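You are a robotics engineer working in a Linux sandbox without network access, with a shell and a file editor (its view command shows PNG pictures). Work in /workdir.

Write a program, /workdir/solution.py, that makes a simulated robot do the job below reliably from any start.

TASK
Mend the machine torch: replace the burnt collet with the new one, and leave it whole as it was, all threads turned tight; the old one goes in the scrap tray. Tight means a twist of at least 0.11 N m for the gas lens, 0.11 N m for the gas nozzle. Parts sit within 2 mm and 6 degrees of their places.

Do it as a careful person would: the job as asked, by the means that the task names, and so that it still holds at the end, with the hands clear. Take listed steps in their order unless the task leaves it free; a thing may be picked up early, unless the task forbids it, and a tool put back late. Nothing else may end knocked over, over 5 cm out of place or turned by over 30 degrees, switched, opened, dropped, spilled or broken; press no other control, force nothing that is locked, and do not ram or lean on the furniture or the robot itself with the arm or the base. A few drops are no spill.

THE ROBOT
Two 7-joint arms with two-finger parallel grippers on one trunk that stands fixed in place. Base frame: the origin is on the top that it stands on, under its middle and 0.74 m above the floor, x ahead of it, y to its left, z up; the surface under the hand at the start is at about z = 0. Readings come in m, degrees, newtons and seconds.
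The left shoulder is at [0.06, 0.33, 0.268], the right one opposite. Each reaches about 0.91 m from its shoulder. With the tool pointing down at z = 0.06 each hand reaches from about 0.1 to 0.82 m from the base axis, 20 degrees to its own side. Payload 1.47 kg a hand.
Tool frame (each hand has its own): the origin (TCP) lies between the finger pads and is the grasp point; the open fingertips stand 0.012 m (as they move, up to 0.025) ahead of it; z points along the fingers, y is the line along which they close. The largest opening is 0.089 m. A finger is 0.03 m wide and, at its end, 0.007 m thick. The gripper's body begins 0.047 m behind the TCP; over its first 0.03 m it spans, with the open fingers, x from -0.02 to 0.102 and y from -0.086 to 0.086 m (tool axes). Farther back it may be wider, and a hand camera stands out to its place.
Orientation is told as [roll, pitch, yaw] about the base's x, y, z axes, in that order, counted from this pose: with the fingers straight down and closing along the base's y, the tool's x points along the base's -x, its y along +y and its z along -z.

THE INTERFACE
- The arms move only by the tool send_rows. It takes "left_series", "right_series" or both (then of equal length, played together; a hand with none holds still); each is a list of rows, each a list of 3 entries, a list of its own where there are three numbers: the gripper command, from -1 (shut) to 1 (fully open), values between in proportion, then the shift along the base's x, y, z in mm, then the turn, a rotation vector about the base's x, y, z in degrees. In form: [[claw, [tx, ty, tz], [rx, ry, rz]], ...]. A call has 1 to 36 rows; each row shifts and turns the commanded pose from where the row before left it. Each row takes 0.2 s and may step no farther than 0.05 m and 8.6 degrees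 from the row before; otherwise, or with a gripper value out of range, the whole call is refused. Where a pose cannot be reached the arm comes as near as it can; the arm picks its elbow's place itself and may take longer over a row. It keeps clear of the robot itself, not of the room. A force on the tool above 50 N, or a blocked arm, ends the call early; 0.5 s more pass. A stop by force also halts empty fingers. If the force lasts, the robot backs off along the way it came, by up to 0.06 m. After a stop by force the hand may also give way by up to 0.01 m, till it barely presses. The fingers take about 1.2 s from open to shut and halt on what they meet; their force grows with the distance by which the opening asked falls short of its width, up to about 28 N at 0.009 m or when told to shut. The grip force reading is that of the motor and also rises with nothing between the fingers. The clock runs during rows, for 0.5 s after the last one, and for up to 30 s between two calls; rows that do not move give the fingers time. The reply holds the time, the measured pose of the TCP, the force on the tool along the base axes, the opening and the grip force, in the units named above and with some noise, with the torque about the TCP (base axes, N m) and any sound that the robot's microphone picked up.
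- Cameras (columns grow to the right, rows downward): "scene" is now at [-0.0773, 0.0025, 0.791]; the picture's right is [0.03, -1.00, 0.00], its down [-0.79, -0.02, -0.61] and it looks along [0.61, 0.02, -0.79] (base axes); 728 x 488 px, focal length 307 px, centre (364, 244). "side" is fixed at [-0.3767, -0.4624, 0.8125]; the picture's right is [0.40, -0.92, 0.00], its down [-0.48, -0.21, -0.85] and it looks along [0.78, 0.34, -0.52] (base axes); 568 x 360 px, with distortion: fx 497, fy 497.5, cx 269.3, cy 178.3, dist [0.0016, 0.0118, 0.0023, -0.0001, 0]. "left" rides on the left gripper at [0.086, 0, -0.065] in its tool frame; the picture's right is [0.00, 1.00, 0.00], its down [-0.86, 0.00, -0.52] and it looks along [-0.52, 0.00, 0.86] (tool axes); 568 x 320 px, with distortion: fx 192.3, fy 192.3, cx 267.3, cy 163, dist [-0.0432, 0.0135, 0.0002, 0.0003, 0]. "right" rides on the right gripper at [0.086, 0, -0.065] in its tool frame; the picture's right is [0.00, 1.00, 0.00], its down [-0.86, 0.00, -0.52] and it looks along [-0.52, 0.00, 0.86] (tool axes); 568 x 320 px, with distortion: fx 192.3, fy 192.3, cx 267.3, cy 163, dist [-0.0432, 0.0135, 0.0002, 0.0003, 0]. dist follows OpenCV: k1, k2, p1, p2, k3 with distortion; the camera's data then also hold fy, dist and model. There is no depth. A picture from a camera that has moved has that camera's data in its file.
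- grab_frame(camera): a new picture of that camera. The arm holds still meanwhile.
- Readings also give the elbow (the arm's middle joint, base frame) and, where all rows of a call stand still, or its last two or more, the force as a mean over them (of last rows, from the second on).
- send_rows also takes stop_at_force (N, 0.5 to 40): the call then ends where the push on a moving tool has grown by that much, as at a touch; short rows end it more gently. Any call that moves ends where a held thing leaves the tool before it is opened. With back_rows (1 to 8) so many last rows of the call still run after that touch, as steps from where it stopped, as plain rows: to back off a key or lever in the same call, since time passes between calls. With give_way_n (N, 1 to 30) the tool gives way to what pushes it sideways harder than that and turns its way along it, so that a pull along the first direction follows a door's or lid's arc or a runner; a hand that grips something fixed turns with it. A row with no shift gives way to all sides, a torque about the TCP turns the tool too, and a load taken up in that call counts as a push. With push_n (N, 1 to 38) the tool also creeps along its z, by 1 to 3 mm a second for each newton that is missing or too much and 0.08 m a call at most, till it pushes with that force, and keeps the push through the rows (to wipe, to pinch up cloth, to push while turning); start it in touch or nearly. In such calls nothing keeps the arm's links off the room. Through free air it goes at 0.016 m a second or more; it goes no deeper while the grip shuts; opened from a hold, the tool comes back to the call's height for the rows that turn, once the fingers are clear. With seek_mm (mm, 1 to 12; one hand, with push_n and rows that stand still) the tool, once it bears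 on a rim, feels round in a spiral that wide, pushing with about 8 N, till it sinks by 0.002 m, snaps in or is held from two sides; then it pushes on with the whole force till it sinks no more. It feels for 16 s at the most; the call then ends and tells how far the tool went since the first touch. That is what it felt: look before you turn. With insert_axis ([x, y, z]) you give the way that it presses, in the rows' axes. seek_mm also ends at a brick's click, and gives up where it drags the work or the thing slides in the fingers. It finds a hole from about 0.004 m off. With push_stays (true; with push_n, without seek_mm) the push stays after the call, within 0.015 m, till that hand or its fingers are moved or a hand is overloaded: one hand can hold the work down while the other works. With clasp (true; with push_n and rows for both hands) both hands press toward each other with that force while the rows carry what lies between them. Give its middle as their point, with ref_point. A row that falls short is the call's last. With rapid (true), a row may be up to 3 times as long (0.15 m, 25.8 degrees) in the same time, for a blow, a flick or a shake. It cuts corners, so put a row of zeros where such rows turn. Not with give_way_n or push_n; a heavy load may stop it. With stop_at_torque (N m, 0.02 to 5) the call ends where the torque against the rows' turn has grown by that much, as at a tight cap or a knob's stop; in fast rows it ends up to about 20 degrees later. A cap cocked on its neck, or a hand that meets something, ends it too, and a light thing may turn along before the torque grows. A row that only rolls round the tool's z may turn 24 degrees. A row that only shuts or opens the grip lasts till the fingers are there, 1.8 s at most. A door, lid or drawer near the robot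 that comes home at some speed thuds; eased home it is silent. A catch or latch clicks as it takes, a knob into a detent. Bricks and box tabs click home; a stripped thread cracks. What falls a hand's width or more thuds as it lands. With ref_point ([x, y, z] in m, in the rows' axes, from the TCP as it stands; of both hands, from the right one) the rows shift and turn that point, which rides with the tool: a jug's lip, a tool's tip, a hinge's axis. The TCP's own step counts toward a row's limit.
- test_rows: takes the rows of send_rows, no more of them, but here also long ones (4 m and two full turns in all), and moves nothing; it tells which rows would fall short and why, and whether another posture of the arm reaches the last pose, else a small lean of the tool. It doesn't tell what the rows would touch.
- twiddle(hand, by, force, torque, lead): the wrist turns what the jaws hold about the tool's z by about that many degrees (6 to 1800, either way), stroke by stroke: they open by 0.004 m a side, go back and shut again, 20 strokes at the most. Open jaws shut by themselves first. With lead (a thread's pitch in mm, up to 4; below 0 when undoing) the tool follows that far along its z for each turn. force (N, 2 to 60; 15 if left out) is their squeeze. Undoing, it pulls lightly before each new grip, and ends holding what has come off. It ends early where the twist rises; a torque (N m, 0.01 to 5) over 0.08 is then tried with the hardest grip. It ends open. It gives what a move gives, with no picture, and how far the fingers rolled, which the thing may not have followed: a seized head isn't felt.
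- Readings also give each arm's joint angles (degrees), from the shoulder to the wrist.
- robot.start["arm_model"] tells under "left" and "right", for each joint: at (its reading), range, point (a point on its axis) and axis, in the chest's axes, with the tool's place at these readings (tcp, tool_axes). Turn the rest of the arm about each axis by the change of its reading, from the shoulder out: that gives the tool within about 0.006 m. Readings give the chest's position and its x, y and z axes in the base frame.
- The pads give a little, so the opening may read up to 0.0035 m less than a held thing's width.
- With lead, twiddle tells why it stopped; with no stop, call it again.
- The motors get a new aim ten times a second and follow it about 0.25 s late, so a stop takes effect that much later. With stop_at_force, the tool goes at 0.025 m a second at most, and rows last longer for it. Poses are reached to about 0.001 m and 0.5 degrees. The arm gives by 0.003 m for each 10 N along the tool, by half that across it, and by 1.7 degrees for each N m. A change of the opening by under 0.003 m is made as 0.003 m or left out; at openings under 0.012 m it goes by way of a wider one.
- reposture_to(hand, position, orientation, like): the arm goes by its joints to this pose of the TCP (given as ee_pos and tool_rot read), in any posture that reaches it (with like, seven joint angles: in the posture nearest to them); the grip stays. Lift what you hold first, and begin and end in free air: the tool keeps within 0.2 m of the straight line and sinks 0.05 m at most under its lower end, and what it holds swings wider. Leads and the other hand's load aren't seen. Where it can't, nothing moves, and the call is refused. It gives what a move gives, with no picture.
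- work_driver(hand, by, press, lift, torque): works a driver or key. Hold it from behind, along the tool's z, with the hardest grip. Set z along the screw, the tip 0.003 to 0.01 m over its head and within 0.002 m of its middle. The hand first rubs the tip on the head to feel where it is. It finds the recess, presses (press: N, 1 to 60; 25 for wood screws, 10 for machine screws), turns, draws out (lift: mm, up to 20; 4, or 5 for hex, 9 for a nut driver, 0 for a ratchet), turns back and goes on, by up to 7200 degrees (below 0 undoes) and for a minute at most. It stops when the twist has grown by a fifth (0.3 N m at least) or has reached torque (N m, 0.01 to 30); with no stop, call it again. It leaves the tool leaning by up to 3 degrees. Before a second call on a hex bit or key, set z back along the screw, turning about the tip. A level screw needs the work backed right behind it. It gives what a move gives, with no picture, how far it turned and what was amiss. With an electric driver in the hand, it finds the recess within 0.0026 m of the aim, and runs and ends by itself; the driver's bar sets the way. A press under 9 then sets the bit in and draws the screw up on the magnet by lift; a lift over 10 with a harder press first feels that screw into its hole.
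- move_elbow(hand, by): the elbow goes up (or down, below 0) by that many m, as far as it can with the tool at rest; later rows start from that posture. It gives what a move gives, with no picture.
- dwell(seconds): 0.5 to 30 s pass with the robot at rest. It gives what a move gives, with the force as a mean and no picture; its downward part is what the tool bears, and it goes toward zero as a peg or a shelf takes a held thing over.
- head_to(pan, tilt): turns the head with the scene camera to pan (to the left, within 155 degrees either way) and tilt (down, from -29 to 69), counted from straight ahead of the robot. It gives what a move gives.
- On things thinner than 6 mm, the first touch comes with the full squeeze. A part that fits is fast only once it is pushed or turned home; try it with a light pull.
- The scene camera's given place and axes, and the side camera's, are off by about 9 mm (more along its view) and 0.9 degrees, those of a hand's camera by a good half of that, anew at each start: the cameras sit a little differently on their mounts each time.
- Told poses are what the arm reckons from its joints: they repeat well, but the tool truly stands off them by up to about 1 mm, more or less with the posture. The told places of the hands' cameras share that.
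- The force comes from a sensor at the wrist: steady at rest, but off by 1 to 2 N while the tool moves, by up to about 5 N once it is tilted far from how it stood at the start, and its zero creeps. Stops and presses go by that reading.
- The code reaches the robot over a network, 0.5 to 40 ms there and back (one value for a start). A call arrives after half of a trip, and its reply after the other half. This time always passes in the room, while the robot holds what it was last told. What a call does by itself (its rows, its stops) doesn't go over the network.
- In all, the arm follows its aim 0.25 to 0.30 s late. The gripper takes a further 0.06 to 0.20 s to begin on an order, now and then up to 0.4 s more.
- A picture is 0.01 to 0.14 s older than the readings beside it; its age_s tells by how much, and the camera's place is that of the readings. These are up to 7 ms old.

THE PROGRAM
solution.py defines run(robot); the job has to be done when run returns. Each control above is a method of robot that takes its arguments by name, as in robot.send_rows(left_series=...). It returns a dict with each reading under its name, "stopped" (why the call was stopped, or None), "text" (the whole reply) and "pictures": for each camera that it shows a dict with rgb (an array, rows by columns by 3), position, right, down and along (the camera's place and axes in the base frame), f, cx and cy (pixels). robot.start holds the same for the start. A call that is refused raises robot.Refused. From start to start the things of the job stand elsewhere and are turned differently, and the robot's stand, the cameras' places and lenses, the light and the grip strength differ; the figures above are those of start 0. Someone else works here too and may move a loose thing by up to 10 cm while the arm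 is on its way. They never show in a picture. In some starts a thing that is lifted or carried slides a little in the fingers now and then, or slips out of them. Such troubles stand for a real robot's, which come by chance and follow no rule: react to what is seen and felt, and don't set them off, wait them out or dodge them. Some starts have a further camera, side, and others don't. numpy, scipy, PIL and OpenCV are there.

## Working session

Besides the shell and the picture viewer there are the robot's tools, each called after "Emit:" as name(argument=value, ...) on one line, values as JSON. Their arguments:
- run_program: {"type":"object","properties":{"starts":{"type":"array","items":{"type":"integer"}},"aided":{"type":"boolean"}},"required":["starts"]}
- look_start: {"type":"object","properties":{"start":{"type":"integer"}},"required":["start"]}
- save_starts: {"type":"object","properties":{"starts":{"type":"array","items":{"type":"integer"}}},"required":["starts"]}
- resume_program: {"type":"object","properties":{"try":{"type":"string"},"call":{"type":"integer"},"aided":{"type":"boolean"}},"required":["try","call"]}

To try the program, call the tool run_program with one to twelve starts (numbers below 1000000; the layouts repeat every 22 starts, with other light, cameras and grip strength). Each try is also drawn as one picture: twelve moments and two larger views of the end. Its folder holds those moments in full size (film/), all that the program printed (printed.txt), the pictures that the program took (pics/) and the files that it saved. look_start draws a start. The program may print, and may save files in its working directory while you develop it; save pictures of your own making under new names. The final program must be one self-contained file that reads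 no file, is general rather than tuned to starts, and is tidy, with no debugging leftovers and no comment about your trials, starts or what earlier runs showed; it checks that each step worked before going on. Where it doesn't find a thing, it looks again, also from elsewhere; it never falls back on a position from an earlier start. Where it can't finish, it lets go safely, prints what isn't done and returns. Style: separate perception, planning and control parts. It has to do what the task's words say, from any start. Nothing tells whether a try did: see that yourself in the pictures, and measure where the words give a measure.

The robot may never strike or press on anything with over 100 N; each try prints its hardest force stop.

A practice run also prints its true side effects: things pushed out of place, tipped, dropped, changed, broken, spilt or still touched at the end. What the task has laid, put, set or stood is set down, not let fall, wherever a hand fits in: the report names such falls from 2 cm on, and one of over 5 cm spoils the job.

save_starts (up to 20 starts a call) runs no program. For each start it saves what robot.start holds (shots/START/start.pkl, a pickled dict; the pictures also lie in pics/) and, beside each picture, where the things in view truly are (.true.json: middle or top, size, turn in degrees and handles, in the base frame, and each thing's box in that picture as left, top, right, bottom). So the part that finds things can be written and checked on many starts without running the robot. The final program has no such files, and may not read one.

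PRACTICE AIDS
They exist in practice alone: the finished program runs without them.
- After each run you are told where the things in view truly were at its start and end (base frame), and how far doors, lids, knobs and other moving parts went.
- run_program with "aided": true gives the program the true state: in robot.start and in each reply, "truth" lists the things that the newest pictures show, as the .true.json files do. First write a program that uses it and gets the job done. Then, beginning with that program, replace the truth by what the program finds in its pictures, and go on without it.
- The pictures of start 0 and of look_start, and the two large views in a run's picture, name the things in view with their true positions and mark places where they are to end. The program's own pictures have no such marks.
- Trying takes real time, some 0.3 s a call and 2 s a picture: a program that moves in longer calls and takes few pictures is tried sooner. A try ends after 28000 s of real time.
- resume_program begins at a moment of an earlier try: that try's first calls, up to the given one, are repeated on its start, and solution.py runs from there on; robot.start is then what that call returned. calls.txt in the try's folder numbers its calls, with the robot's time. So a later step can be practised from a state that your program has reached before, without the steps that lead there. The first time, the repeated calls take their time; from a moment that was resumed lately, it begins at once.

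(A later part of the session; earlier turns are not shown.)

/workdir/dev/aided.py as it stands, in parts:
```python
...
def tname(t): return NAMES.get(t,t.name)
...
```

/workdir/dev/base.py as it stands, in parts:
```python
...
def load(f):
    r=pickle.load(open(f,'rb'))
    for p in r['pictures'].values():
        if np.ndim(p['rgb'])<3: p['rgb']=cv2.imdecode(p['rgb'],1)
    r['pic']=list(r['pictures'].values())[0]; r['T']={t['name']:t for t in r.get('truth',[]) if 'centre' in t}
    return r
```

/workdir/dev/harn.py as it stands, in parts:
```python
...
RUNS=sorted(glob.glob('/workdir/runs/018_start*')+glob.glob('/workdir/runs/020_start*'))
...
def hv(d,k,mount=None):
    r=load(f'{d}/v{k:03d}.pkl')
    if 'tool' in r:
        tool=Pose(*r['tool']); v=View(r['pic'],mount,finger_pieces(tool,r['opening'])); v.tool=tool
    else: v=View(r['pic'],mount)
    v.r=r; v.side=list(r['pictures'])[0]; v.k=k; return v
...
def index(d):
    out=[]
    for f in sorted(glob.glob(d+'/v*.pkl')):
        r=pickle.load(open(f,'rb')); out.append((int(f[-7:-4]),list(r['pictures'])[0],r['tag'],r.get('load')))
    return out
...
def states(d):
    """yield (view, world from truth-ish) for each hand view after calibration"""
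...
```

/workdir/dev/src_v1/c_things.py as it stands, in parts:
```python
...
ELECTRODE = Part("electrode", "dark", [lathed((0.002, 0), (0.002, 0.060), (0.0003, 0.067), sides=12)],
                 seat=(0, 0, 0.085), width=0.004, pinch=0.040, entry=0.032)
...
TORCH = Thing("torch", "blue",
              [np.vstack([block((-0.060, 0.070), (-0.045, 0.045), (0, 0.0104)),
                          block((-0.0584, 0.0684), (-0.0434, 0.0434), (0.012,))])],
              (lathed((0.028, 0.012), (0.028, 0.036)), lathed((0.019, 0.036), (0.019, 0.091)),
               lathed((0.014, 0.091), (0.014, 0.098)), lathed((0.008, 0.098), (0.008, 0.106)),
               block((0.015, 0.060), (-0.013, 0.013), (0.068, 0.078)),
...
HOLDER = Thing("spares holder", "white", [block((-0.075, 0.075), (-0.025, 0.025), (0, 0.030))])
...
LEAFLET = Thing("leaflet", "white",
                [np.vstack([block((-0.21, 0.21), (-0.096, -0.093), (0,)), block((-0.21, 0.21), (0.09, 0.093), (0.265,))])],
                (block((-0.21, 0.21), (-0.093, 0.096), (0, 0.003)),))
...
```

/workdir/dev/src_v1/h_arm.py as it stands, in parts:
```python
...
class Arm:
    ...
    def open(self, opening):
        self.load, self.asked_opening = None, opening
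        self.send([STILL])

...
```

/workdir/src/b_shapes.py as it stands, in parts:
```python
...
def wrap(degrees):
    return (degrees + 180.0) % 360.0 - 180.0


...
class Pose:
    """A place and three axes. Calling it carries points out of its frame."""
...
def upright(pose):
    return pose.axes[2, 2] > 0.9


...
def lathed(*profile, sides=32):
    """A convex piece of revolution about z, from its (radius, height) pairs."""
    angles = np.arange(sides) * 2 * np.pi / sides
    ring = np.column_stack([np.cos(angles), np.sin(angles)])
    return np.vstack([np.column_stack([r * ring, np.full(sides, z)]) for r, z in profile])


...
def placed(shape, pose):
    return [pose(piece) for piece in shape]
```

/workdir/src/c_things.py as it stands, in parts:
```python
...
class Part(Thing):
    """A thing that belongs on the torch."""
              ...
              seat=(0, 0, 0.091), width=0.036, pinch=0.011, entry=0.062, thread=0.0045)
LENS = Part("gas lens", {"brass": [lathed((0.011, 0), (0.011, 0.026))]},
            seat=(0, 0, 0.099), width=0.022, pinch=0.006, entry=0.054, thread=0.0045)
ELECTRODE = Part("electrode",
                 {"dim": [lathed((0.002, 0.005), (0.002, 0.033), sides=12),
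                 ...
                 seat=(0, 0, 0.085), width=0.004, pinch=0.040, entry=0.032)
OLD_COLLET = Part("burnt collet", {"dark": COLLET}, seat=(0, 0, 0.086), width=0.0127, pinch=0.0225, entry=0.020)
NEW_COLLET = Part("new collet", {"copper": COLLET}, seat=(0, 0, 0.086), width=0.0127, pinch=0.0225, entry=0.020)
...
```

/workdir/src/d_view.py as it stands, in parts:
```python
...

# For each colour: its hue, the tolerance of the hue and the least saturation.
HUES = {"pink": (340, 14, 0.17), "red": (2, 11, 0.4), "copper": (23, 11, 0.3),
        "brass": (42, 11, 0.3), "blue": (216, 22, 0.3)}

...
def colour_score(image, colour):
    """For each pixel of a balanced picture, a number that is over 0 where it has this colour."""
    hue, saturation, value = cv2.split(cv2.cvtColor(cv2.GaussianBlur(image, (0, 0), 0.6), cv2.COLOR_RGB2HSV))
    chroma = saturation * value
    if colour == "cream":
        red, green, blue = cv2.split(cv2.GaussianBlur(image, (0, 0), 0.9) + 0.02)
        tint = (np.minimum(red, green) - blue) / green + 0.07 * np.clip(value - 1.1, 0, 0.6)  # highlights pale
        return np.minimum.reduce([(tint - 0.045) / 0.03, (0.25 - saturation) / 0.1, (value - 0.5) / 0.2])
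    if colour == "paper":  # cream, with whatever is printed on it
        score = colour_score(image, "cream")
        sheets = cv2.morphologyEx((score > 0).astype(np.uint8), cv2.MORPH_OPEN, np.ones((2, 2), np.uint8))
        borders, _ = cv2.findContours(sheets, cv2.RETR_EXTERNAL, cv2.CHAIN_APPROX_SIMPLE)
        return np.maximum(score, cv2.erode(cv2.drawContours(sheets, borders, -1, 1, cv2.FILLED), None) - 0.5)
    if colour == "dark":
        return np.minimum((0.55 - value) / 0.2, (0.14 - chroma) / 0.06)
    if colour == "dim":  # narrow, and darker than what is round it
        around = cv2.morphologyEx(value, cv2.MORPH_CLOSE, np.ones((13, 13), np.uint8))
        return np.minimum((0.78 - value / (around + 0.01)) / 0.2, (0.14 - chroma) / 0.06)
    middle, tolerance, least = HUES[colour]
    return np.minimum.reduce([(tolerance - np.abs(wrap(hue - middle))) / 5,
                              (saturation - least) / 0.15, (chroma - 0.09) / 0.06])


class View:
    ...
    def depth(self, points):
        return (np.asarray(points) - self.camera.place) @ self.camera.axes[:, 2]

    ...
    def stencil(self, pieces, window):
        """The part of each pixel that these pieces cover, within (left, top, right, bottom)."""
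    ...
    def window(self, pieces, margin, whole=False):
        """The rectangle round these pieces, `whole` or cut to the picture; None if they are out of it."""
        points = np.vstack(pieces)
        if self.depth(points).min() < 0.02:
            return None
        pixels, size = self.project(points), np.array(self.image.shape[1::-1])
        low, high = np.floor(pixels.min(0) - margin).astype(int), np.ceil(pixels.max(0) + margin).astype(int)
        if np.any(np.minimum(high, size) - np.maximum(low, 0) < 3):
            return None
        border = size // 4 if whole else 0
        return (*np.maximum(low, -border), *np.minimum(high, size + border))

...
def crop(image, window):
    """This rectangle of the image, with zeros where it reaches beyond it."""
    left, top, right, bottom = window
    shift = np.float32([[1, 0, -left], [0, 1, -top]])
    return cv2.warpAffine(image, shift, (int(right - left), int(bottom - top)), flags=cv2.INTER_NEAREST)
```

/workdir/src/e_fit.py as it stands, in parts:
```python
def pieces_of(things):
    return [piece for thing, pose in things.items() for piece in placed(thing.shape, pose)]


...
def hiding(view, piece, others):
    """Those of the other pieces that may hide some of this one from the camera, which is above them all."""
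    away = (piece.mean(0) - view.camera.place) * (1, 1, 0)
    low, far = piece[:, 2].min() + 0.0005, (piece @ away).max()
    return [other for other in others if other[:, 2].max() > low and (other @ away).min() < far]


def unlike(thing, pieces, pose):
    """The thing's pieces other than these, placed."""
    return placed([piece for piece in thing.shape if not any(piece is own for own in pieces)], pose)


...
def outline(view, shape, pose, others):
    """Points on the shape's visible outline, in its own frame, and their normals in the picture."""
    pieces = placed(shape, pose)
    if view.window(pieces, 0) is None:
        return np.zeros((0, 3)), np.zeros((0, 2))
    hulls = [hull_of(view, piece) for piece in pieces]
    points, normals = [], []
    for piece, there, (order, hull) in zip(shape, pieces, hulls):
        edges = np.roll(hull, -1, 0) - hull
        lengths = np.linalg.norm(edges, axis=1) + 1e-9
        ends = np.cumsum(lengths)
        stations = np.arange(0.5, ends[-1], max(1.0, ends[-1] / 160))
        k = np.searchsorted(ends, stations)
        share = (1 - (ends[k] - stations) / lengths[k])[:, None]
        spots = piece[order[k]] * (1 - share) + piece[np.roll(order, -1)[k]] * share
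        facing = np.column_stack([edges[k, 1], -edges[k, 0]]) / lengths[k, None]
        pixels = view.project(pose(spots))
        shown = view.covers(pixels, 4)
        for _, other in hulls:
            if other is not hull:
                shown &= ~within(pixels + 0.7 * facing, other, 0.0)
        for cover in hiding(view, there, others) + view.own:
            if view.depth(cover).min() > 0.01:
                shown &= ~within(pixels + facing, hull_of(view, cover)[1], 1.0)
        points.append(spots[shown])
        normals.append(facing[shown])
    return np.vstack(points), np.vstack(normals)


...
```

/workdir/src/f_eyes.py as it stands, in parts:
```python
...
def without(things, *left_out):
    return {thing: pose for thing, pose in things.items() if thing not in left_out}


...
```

View /tmp/m.png

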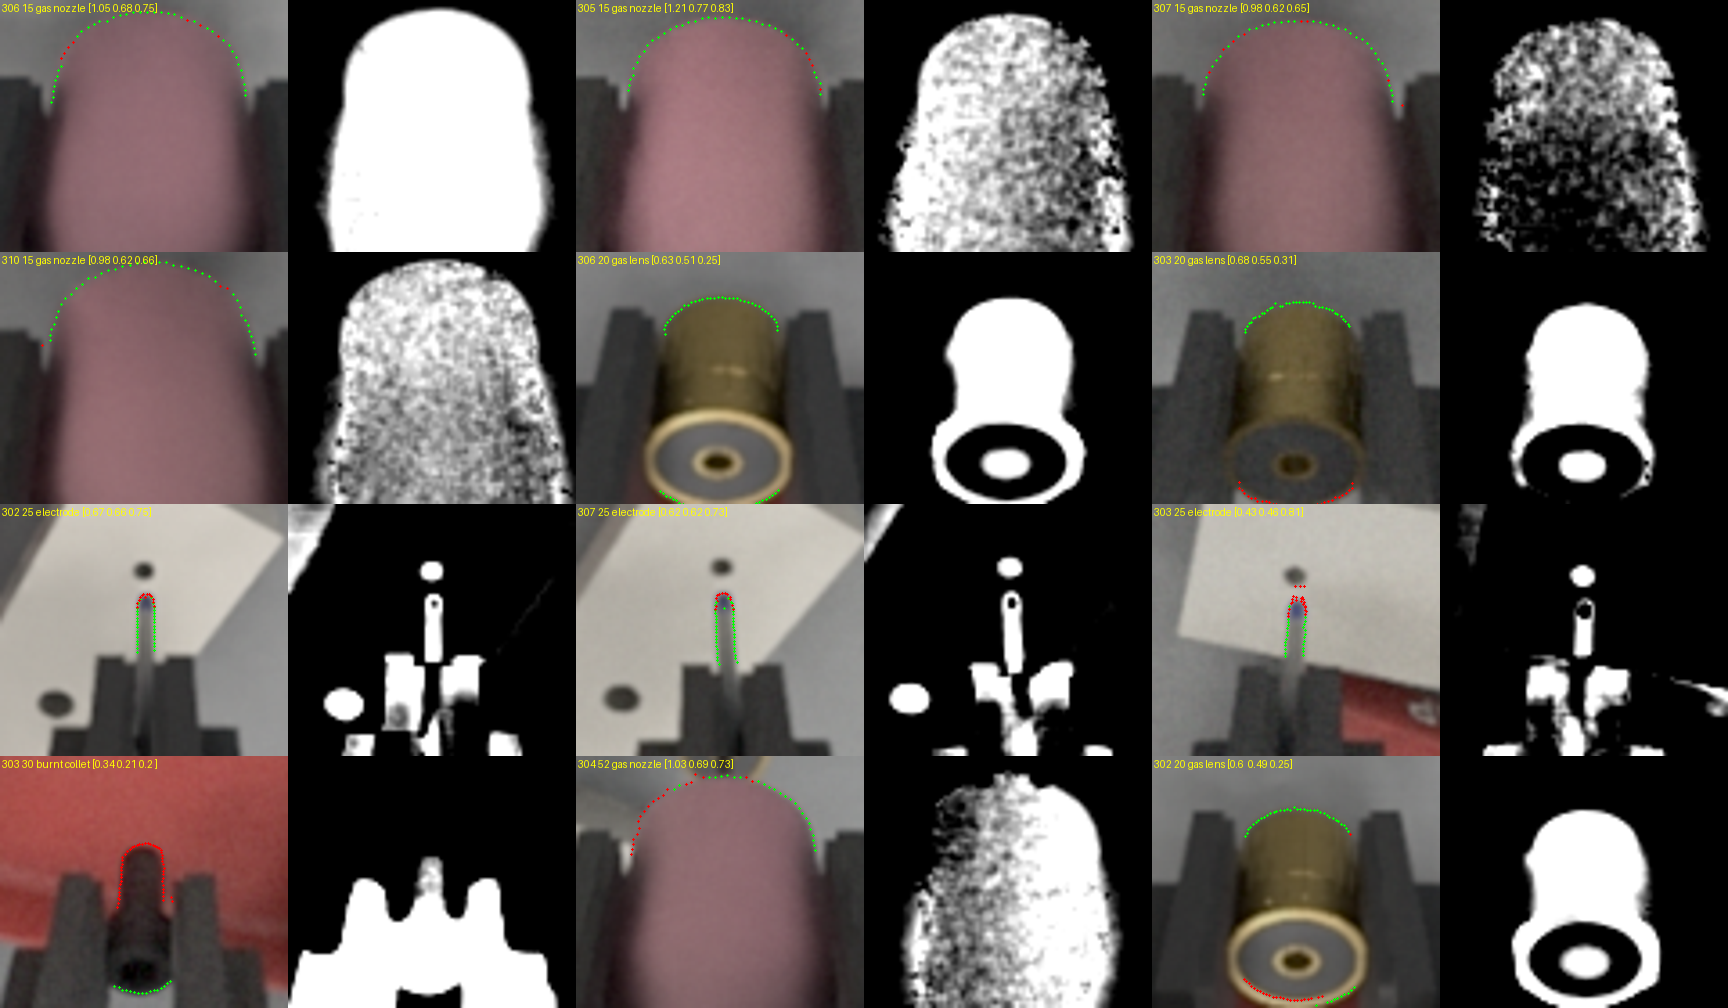

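```bash
cd /workdir; cat > /tmp/t7.py <<'E'
exec(open('/workdir/dev/harn.py').read())
S={}
for d in RUNS[int(sys.argv[1])::2]:
    for k,tag,part,W,now,c in states(d):
        if k%3: continue
        v=hv(d,k,c['mount']); hsv=cv2.cvtColor(cv2.GaussianBlur(v.image,(0,0),0.6),cv2.COLOR_RGB2HSV); full=(0,0,568,320)
        if part: W[part]=v.tool*Pose(*v.r['grip'])
        for th,po in W.items():
            if th in (LEAFLET,HOLDER,ELECTRODE) or (th is not TORCH and tname(th) not in now) or not upright(po): continue
            for col,pcs in th.painted.items():
                win=v.window(placed(pcs,po),3)
                if win is None: continue
                oth=pieces_of(without(W,th))+unlike(th,pcs,po); cov=v.own+[o for p in placed(pcs,po) for o in hiding(v,p,oth)]
                m=cv2.erode(v.stencil(placed(pcs,po),win)*(1-v.stencil(cov,win)),np.ones((4,4)))>0.9
                if m.sum()>8:
                    px=crop(hsv,win)[m]; S.setdefault((th.name,col),[]).append(px[np.random.randint(len(px),size=30)])
pickle.dump(S,open('/tmp/S%s.pkl'%sys.argv[1],'wb'))
E
export OMP_NUM_THREADS=1 OPENBLAS_NUM_THREADS=1; python3 /tmp/t7.py 0 & python3 /tmp/t7.py 1; wait; python3 - <<'E'
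import pickle,numpy as np
np.set_printoptions(precision=2,suppress=True,linewidth=200)
A,B=[pickle.load(open(f'/tmp/S{i}.pkl','rb')) for i in (0,1)]
for k in A:
    p=np.vstack(A[k]+B.get(k,[])); h=(p[:,0]+60)%360-60; q=[2,10,50,90,98]
    print(k,len(p)//30,'\n   h',np.percentile(h,q).round(),'s',np.percentile(p[:,1],q),'v',np.percentile(p[:,2],q),'c',np.percentile(p[:,1]*p[:,2],q))
E
```

```text
('torch', 'blue') 279 
   h [211. 214. 215. 216. 219.] s [0.06 0.39 0.49 0.55 0.57] v [0.36 0.55 0.86 1.06 1.19] c [0.03 0.24 0.41 0.51 0.56]
('new collet', 'copper') 112 
   h [14. 19. 22. 23. 26.] s [0.24 0.51 0.63 0.76 0.92] v [0.18 0.43 0.7  1.25 1.73] c [0.1  0.26 0.44 0.72 0.91]
('gas nozzle', 'pink') 239 
   h [-14. -12. -10.  -6.   0.] s [0.14 0.27 0.34 0.36 0.48] v [0.27 0.6  1.02 1.35 1.53] c [0.08 0.16 0.34 0.45 0.51]
('wire guide', 'blue') 263 
   h [214. 216. 218. 221. 223.] s [0.39 0.62 0.74 0.85 0.91] v [0.41 0.5  0.73 1.3  1.67] c [0.23 0.35 0.56 0.92 1.15]
('wire guide', 'brass') 175 
   h [ 35.  38.  40.  44. 154.] s [0.15 0.33 0.51 0.6  0.65] v [0.51 0.69 1.05 1.5  1.66] c [0.11 0.31 0.52 0.71 0.87]
('scrap tray', 'red') 193 
   h [1. 2. 2. 3. 7.] s [0.13 0.5  0.65 0.77 0.81] v [0.36 0.54 0.97 1.3  1.48] c [0.08 0.31 0.62 0.82 0.93]
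('slotted block', 'red') 190 
   h [ -1.   1.   2.  19. 120.] s [0.01 0.02 0.69 0.82 0.87] v [0.43 0.54 0.94 1.35 1.68] c [0.01 0.02 0.51 0.91 1.14]
('gas lens', 'brass') 138 
   h [-31.  19.  39.  44. 256.] s [0.01 0.03 0.36 0.62 0.74] v [0.21 0.34 0.63 0.94 1.24] c [0.   0.01 0.22 0.43 0.55]
('torch', 'brass') 102 
   h [36. 37. 39. 41. 43.] s [0.47 0.54 0.59 0.65 0.78] v [0.45 0.68 0.99 1.46 1.8 ] c [0.31 0.42 0.6  0.79 0.9 ]
('burnt collet', 'dark') 85 
   h [-15.  -4.   1.   9.  34.] s [0.09 0.15 0.44 0.67 0.76] v [0.03 0.15 0.29 0.48 0.68] c [0.01 0.03 0.12 0.24 0.39]
```

```bash
cd /workdir; python3 - <<'E'
s=open('src/d_view.py').read()
s=s.replace('''# For each colour: its hue, the tolerance of the hue and the least saturation.
HUES = {"pink": (340, 14, 0.17), "red": (2, 11, 0.4), "copper": (23, 11, 0.3),
        "brass": (42, 11, 0.3), "blue": (216, 22, 0.3)}''','''# For each colour: its hue, the tolerance of the hue, and the least and most saturation.
HUES = {"pink": (346, 14, 0.17, 0.55), "red": (2, 10, 0.4, 2), "copper": (22, 10, 0.3, 2),
        "brass": (42, 11, 0.3, 2), "blue": (216, 22, 0.3, 2)}''')
s=s.replace("(0.14 - chroma) / 0.06)\n    if colour == \"dim\"","(0.26 - chroma) / 0.08)\n    if colour == \"dim\"")
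s=s.replace('''        around = cv2.morphologyEx(value, cv2.MORPH_CLOSE, np.ones((13, 13), np.uint8))
        return np.minimum((0.78 - value / (around + 0.01)) / 0.2, (0.14 - chroma) / 0.06)
    middle, tolerance, least = HUES[colour]
    return np.minimum.reduce([(tolerance - np.abs(wrap(hue - middle))) / 5,
                              (saturation - least) / 0.15, (chroma - 0.09) / 0.06])''','''        red, _, blue = cv2.split(smooth)
        around = cv2.morphologyEx(red, cv2.MORPH_CLOSE, np.ones((13, 13), np.uint8))
        return np.minimum((0.8 - red / (around + 0.01)) / 0.2, (0.2 - red + blue) / 0.08)
    middle, tolerance, least, most = HUES[colour]
    return np.minimum.reduce([(tolerance - np.abs(wrap(hue - middle))) / 5, (chroma - 0.09) / 0.06,
                              (saturation - least) / 0.15, (most - saturation) / 0.15])''')
s=s.replace('''    hue, saturation, value = cv2.split(cv2.cvtColor(cv2.GaussianBlur(image, (0, 0), 0.6), cv2.COLOR_RGB2HSV))
''','''    smooth = cv2.GaussianBlur(image, (0, 0), 0.6)
    hue, saturation, value = cv2.split(cv2.cvtColor(smooth, cv2.COLOR_RGB2HSV))
''')
open('src/d_view.py','w').write(s)
s=open('src/c_things.py').read()
a=s.index('ELECTRODE = Part('); b=s.index('OLD_COLLET =')
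s=s[:a]+'''ELECTRODE = Part("electrode", {"dim": [lathed((0.002, 0), (0.002, 0.033), sides=12),
                                       lathed((0.002, 0.033), (0.002, 0.060), (0.0003, 0.067), sides=12)]},
                 seat=(0, 0, 0.085), width=0.004, pinch=0.040, entry=0.032)
'''+s[b:]
s=s.replace('''{"brass": [lathed((0.011, 0), (0.011, 0.026))]},
''','''{"brass": [lathed((0.011, 0), (0.011, 0.026))]}, (lathed((0.0095, 0.025), (0.0095, 0.026)),),
''')
open('src/c_things.py','w').write(s)
E
cat > /tmp/t8.py <<'E'
exec(open('/workdir/dev/harn.py').read())
d=[d for d in RUNS if d.endswith('306')][0]
for k,tag,part,W,now,c in states(d):
    if k==20:
        v=hv(d,k,c['mount']); at=v.tool*Pose(*v.r['grip'])
        for th in W: print(th.name,W[th].place,len(outline(v,part.painted['brass'],at,pieces_of({th:W[th]}))[0]))
E
python3 /tmp/t8.py; python3 /tmp/t6.py 0 > /tmp/o0 2>&1 & python3 /tmp/t6.py 1 > /tmp/o1 2>&1; wait; cat /tmp/o0 /tmp/o1 | sort | grep -v guide | cut -c1-72
```

```text
torch [ 0.6502 -0.0258 -0.    ] 73
spares holder [ 0.46 -0.02  0.  ] 73
scrap tray [0.44 0.1  0.  ] 73
slotted block [ 0.45  -0.175  0.   ] 73
leaflet [0.751 0.291 0.   ] 73
new collet [0.564 0.025 0.   ] 73
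electrode [ 0.6502 -0.0258  0.085 ] 73
gas nozzle [ 0.552 -0.144  0.   ] 73
wire guide [ 0.6506 -0.1446  0.    ] 0
burnt collet 300 off   1.3 x  -0.6 y  -0.5 sh 1.00  | z   0.6 sh 1.00 ti
burnt collet 302 off  -0.1 x   0.2 y   0.4 sh 0.86  | z  -0.2 sh 0.88 ti
burnt collet 303 off  -1.5 x  -0.0 y   0.0 sh 0.00  | z   0.0 sh 0.00 ti
burnt collet 304 off  -0.1 x  -0.1 y  -0.1 sh 0.84  | z   0.2 sh 0.88 ti
burnt collet 305 off  -0.1 x  -0.0 y  -0.4 sh 1.00  | z   0.0 sh 1.00 ti
burnt collet 306 off  -0.3 x  -0.5 y  -0.3 sh 0.76  | z   0.5 sh 0.78 ti
burnt collet 307 off   0.9 x  -0.1 y   0.2 sh 0.78  | z   0.1 sh 0.77 ti
burnt collet 309 off   0.1 x   0.1 y   0.3 sh 0.92  | z  -0.1 sh 0.92 ti
burnt collet 310 off  -0.6 x  -0.2 y  -0.3 sh 0.99  | z   0.2 sh 1.00 ti
burnt collet 317 off  -1.2 x  -1.1 y  -0.4 sh 0.82  | z   1.0 sh 0.79 ti
electrode    300 off   1.3 x  -0.9 y  -0.0 sh 0.96  | z   1.4 sh 1.00 ti
electrode    301 off   0.8 x  -0.8 y  -0.6 sh 0.98  | z   1.0 sh 1.00 ti
electrode    302 off  -0.1 x  -0.7 y   0.3 sh 0.89  | z   1.2 sh 0.87 ti
electrode    303 off  -1.7 x  -0.8 y   0.8 sh 0.91  | z   1.0 sh 0.89 ti
electrode    304 off  -0.1 x  -1.6 y  -0.1 sh 0.90  | z   2.5 sh 0.90 ti
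electrode    305 off  -0.1 x  -1.1 y  -0.2 sh 0.92  | z   1.5 sh 0.89 ti
electrode    306 off  -0.3 x  -0.7 y  -0.4 sh 0.90  | z   1.0 sh 0.92 ti
electrode    307 off   0.9 x  -1.2 y   0.1 sh 0.96  | z   2.0 sh 0.96 ti
electrode    309 off  -0.0 x  -0.4 y  -0.2 sh 0.98  | z   0.5 sh 1.00 ti
electrode    310 off  -0.7 x  -0.8 y  -0.4 sh 0.95  | z   0.9 sh 0.95 ti
electrode    317 off  -1.3 x  -0.8 y   0.0 sh 0.88  | z   1.2 sh 0.88 ti
gas lens     300 off  -0.4 x  -0.8 y   0.5 sh 0.59  | z   0.7 sh 0.62 ti
gas lens     301 off  -0.8 x  -0.1 y  -0.4 sh 0.68  | z   0.1 sh 0.66 ti
gas lens     302 off   1.2 x  -2.5 y   0.1 sh 0.99  | z   2.5 sh 0.99 ti
gas lens     303 off   0.9 x  -2.6 y  -0.3 sh 0.54  | z   2.4 sh 0.54 ti
gas lens     304 off   0.3 x  -1.0 y  -0.3 sh 1.00  | z   1.0 sh 1.00 ti
gas lens     305 off   0.4 x  -1.7 y  -0.4 sh 0.53  | z   1.4 sh 0.58 ti
gas lens     306 off  -0.2 x   0.0 y  -0.0 sh 0.00  | z   0.0 sh 0.00 ti
gas lens     307 off  -0.2 x   0.7 y   0.1 sh 0.76  | z  -0.7 sh 0.72 ti
gas lens     309 off  -0.8 x   0.3 y   0.1 sh 0.58  | z  -0.3 sh 0.58 ti
gas lens     310 off   0.0 x  -1.0 y  -0.1 sh 0.69  | z   0.8 sh 0.70 ti
gas lens     317 off   1.0 x  -1.0 y  -0.2 sh 0.51  | z   1.0 sh 0.56 ti
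gas nozzle   300 off   0.1 x   0.6 y  -0.0 sh 0.86  | z  -0.6 sh 0.78 ti
gas nozzle   301 off  -1.4 x   0.6 y  -0.5 sh 0.93  | z  -0.4 sh 0.91 ti
gas nozzle   302 off   0.8 x  -1.4 y   0.4 sh 0.86  | z   1.1 sh 0.82 ti
gas nozzle   303 off   0.2 x  -1.0 y   0.9 sh 0.77  | z   0.8 sh 0.79 ti
gas nozzle   304 off  -0.3 x  -0.1 y   0.0 sh 0.86  | z   0.1 sh 0.87 ti
gas nozzle   305 off  -0.1 x   0.0 y   0.0 sh 0.00  | z   0.0 sh 0.00 ti
gas nozzle   306 off  -0.5 x   1.7 y  -0.3 sh 0.78  | z  -1.3 sh 0.68 ti
gas nozzle   307 off   1.4 x  -0.3 y   0.4 sh 0.55  | z   0.2 sh 0.52 ti
gas nozzle   309 off  -0.4 x   0.1 y   0.0 sh 0.92  | z  -0.1 sh 0.91 ti
gas nozzle   310 off   0.0 x  -0.3 y  -0.4 sh 0.82  | z   0.3 sh 0.83 ti
gas nozzle   317 off   0.0 x  -1.0 y  -0.4 sh 0.62  | z   0.7 sh 0.64 ti
```

```bash
cd /workdir; python3 - <<'E'
s=open('src/e_fit.py').read()
s=s.replace('''            if view.depth(cover).min() > 0.01:
                shown''','''            if view.window([cover], 2) is not None:
                shown''')
open('src/e_fit.py','w').write(s)
s=open('src/d_view.py').read()
s=s.replace("if self.depth(points).min() < 0.02:","if self.depth(points).min() < 0.01:")
open('src/d_view.py','w').write(s)
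s=open('src/c_things.py').read()
s=s.replace("[lathed((0.002, 0), (0.002, 0.033), sides=12),","[lathed((0.001, 0), (0.002, 0.0013), (0.002, 0.033), sides=12),")
open('src/c_things.py','w').write(s)
E
for d in runs/020_start*; do echo "== $d"; grep -E "insert/seek|short|^Done|Trying|Stopped" $d/printed.txt | sed -E 's/.*insert\/seek.*/SEEK/; s/^Done: (.{0,22}).*/\1|/; s/ +short//' | tr '\n' ' ' | sed -E 's/take the wire guide of\| unscrew the gas nozzle\| unscrew the gas lens.\|//; s/0\.00/./g; s/  +/ /g' | cut -c1-520; echo; done
```

```text
== runs/020_start300
 [-.02 0. .03] pull the electrode out| put the burnt collet i| [0. .03 .01] fit the new collet.| SEEK [.3 .4 0.0106] SEEK [-.13 -.18 0.0125] SEEK [ .08 -.61 -.7 ] Trying again, since the electrode does not stand where it was put. Stopped, since no hand can take the electrode where it has to go. Not done: fit the electrode; screw the gas lens on; screw the gas nozzle on; fit the wire guide. 

== runs/020_start301
 [ .04 -.01 .03] pull the electrode out| put the burnt collet i| [-.01 -.01 .01] fit the new collet.| [ .03 -.02 -.01] fit the electrode.| [ .02 -.07 .02] screw the gas lens on.| [ .03 -.09 .05] screw the gas nozzle o| SEEK [ .06 -.04 .01] fit the wire guide.| 

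== runs/020_start302
 [-.03 .01 .04] pull the electrode out| put the burnt collet i| [ 0. -.01 -.02] fit the new collet.| [-.02 .01 -.1 ] fit the electrode.| [-.03 .06 -0. ] screw the gas lens on.| [-.01 .04 .03] screw the gas nozzle o| [.01 .01 .03] fit the wire guide.| 

== runs/020_start303
 [-.02 .02 .04] pull the electrode out| put the burnt collet i| SEEK [ .08 .04 -.02] fit the new collet.| [ .05 -.03 -.08] fit the electrode.| SEEK [-.13 -.03 -.06] screw the gas lens on.| [-.1 -.01 .1 ] screw the gas nozzle o| SEEK [-.06 -.05 0. ] fit the wire guide.| 

== runs/020_start304
 [-.01 .04 .04] pull the electrode out| put the burnt collet i| [.01 0. .02] fit the new collet.| SEEK [-.33 -.27 -.08] fit the electrode.| [-.01 -.01 -.02] screw the gas lens on.| [ .01 .02 -.03] screw the gas nozzle o| [-.01 .04 -.01] fit the wire guide.| 

== runs/020_start305
 [.02 .07 .02] pull the electrode out| put the burnt collet i| SEEK [-.08 -.1 -.04] fit the new collet.| [-.01 -.02 -.06] fit the electrode.| [ .01 -.02 -.01] screw the gas lens on.| [ .02 -.02 .05] screw the gas nozzle o| [ .03 .03 -.01] fit the wire guide.| 

== runs/020_start306
 [.02 .03 .08] pull the electrode out| put the burnt collet i| [-0. .02 -.02] fit the new collet.| [ 0. .03 -.08] fit the electrode.| [.03 .03 .03] screw the gas lens on.| [.04 .02 .01] screw the gas nozzle o| [ .02 -.06 -.01] fit the wire guide.| 

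== runs/020_start307
 [-.01 .11 .02] pull the electrode out| put the burnt collet i| [-.05 .17 -0. ] fit the new collet.| SEEK [-.17 .24 -.12] fit the electrode.| [-.04 .09 -.01] screw the gas lens on.| [-.08 .1 -.03] screw the gas nozzle o| SEEK [-.05 .1 .03] fit the wire guide.| 

== runs/020_start308
take the wire guide of| Stopped, since the gas nozzle does not come off its thread. Not done: unscrew the gas nozzle; unscrew the gas lens; pull the electrode out; put the burnt collet in the scrap tray; fit the new collet; fit the electrode; screw the gas lens on; screw the gas nozzle on; fit the wire guide. 

== runs/020_start309
 [.03 .05 .03] pull the electrode out| put the burnt collet i| [-.01 .01 -0. ] fit the new collet.| [ .03 .03 -.04] fit the electrode.| [ .02 -.04 .05] screw the gas lens on.| [ .02 -.04 .01] screw the gas nozzle o| SEEK [ 0. -.01 .04] fit the wire guide.| 

== runs/020_start310
 [ .06 -0. .01] pull the electrode out| put the burnt collet i| SEEK [-0. .13 -.04] fit the new collet.| [ .06 .06 -.07] fit the electrode.| [ .02 .06 -.01] screw the gas lens on.| [.01 0. .02] screw the gas nozzle o| [ 0. .02 -.01] fit the wire guide.| 

== runs/020_start317
 [ .04 -0. .05] pull the electrode out| put the burnt collet i| SEEK [-.11 -.04 -.01] fit the new collet.| SEEK [-.07 .12 -.12] fit the electrode.| SEEK [-.04 .01 -.01] screw the gas lens on.| [ .02 -.01 .27] screw the gas nozzle o| SEEK [-.04 -0. .02] fit the wire guide.| 
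```

```bash
cd /workdir; grep -n -E "fit the new collet" -A22 runs/020_start304/printed.txt | cut -c1-330 | sed -E "s/ j \[[^]]*\]//"
```

```text
169:Done: fit the new collet.
170-      r transfer/pick/open 1 t 283.7 p [0.6, -0.0254, 0.1537] e [-0.1 -0.4  0.2] r [-0.2, -0.1, -150.0] F [0.6, -0.7, 0.1] Tz -0.02 w 0.0244 
171-      r pick/travel/follow 10 t 286.2 p [0.4597, -0.0202, 0.1089] e [-0.3 -0.2 -0.6] r [-0.1, 0.1, -135.0] F [0.6, -0.9, 0.1] Tz -0.01 w 0.0244 
172-   v038 locate electrode ([0.461, -0.019, 0.04], 15.0, 4, [0.006, 0.073])
173-      r pick/move/follow 2 t 287.2 p [0.4611, -0.0193, 0.1033] e [ 0.1 -0.3 -0.2] r [-0.1, 0.1, -135.0] F [0.2, -0.3, 0.3] Tz -0.01 w 0.0244 
174-      r pick/feel/follow 8 t 289.3 p [0.4614, -0.0191, 0.0706] e [ 0.4 -0.1  0.1] r [-0.1, 0.1, -135.0] F [0.8, -0.4, 0.0] Tz -0.01 w 0.0244 
175-      r transfer/pick/shut_on 1 t 290.8 p [0.4612, -0.019, 0.0706] e [ 0.2 -0.   0.1] r [-0.1, 0.1, -135.0] F [0.2, 0.1, 0.2] Tz -0.01 w 0.004 
176-   v039 held electrode off(mm,tool) [ 0.1 -0.1 -0. ] tilt 4 yaw 15.0 z [0.006, 0.073]
177-      r pick/feel/follow 8 t 293.0 p [0.4615, -0.0197, 0.1023] e [ 0.5 -0.7 -0.2] r [-0.1, 0.1, -135.0] F [0.6, -0.7, 0.0] Tz -0.01 w 0.004 
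178-      r put/travel/follow 12 t 295.9 p [0.6003, -0.0253, 0.1926] e [ 0.1 -0.4 -0. ] r [-0.1, 0.1, -150.0] F [0.4, -0.5, -0.1] Tz -0.01 w 0.004 
179-   v040 held electrode off(mm,tool) [1.  0.1 0. ] tilt 4 yaw 0.0 z [0.128, 0.195]
180-      r insert/move/follow 2 t 296.9 p [0.6003, -0.025, 0.1855] e [ 0.1 -0.1 -0.1] r [-0.1, 0.1, -150.0] F [0.5, -0.4, -0.5] Tz -0.02 w 0.004 
181-      r insert/feel/follow 12 t 298.9 p [0.6007, -0.0251, 0.1643] e [ 0.5 -0.2 -0. ] r [-0.1, 0.0, -150.0] F [0.4, -0.7, -0.1] Tz -0.02 w 0.004 stopped in row 8 (right hand): the force on the tool changed by as much as was asked; the commanded pose now lies on the row's line, as far along as th
182-      r put/insert/seek 2 t 306.1 p [0.5969, -0.0276, 0.1488] e [0. 0. 0.] r [-0.6, 1.2, -149.8] F [0.7, 0.0, 0.5] Tz -0.01 w 0.004 the right tool went since the first touch: [-0.0041, -0.003, -0.0003] | stopped in row 2 (right hand): it sank and bears again, or is held from two sides; the comm
183-   short [-0.0033 -0.0027 -0.0008]
184-   v041 held electrode off(mm,tool) [1.6 0.3 0.2] tilt 5 yaw 5.0 z [0.084, 0.152]
185-      r transfer/put/open 1 t 307.2 p [0.5969, -0.0276, 0.1487] e [ 0.   0.  -0.1] r [-0.6, 1.2, -149.8] F [1.0, -0.6, -0.3] Tz -0.01 w 0.0239 
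186-      r put/move/follow 3 t 308.3 p [0.597, -0.0281, 0.1882] e [ 0.1 -0.5  0.4] r [-0.6, 1.2, -149.8] F [1.0, -0.4, 0.3] Tz -0.01 w 0.0239 
187-   v042 locate electrode ([0.6, -0.025, 0.118], 5.0, 0, [0.085, 0.152])
188-Done: fit the electrode.
189-      r transfer/pick/open 1 t 309.5 p [0.597, -0.0281, 0.1882] e [ 0.1 -0.5  0.4] r [-0.6, 1.2, -149.8] F [0.6, -0.4, 0.0] Tz -0.01 w 0.042 
190-      r pick/travel/follow 12 t 312.4 p [0.5, 0.0745, 0.0623] e [ 0.  -0.5 -0.2] r [0.0, -0.2, -179.9] F [1.0, -0.4, 0.1] Tz -0.01 w 0.042 
191-   v043 locate gas lens ([0.5, 0.075, 0.013], -20.0, 0, [0.0, 0.026])
```

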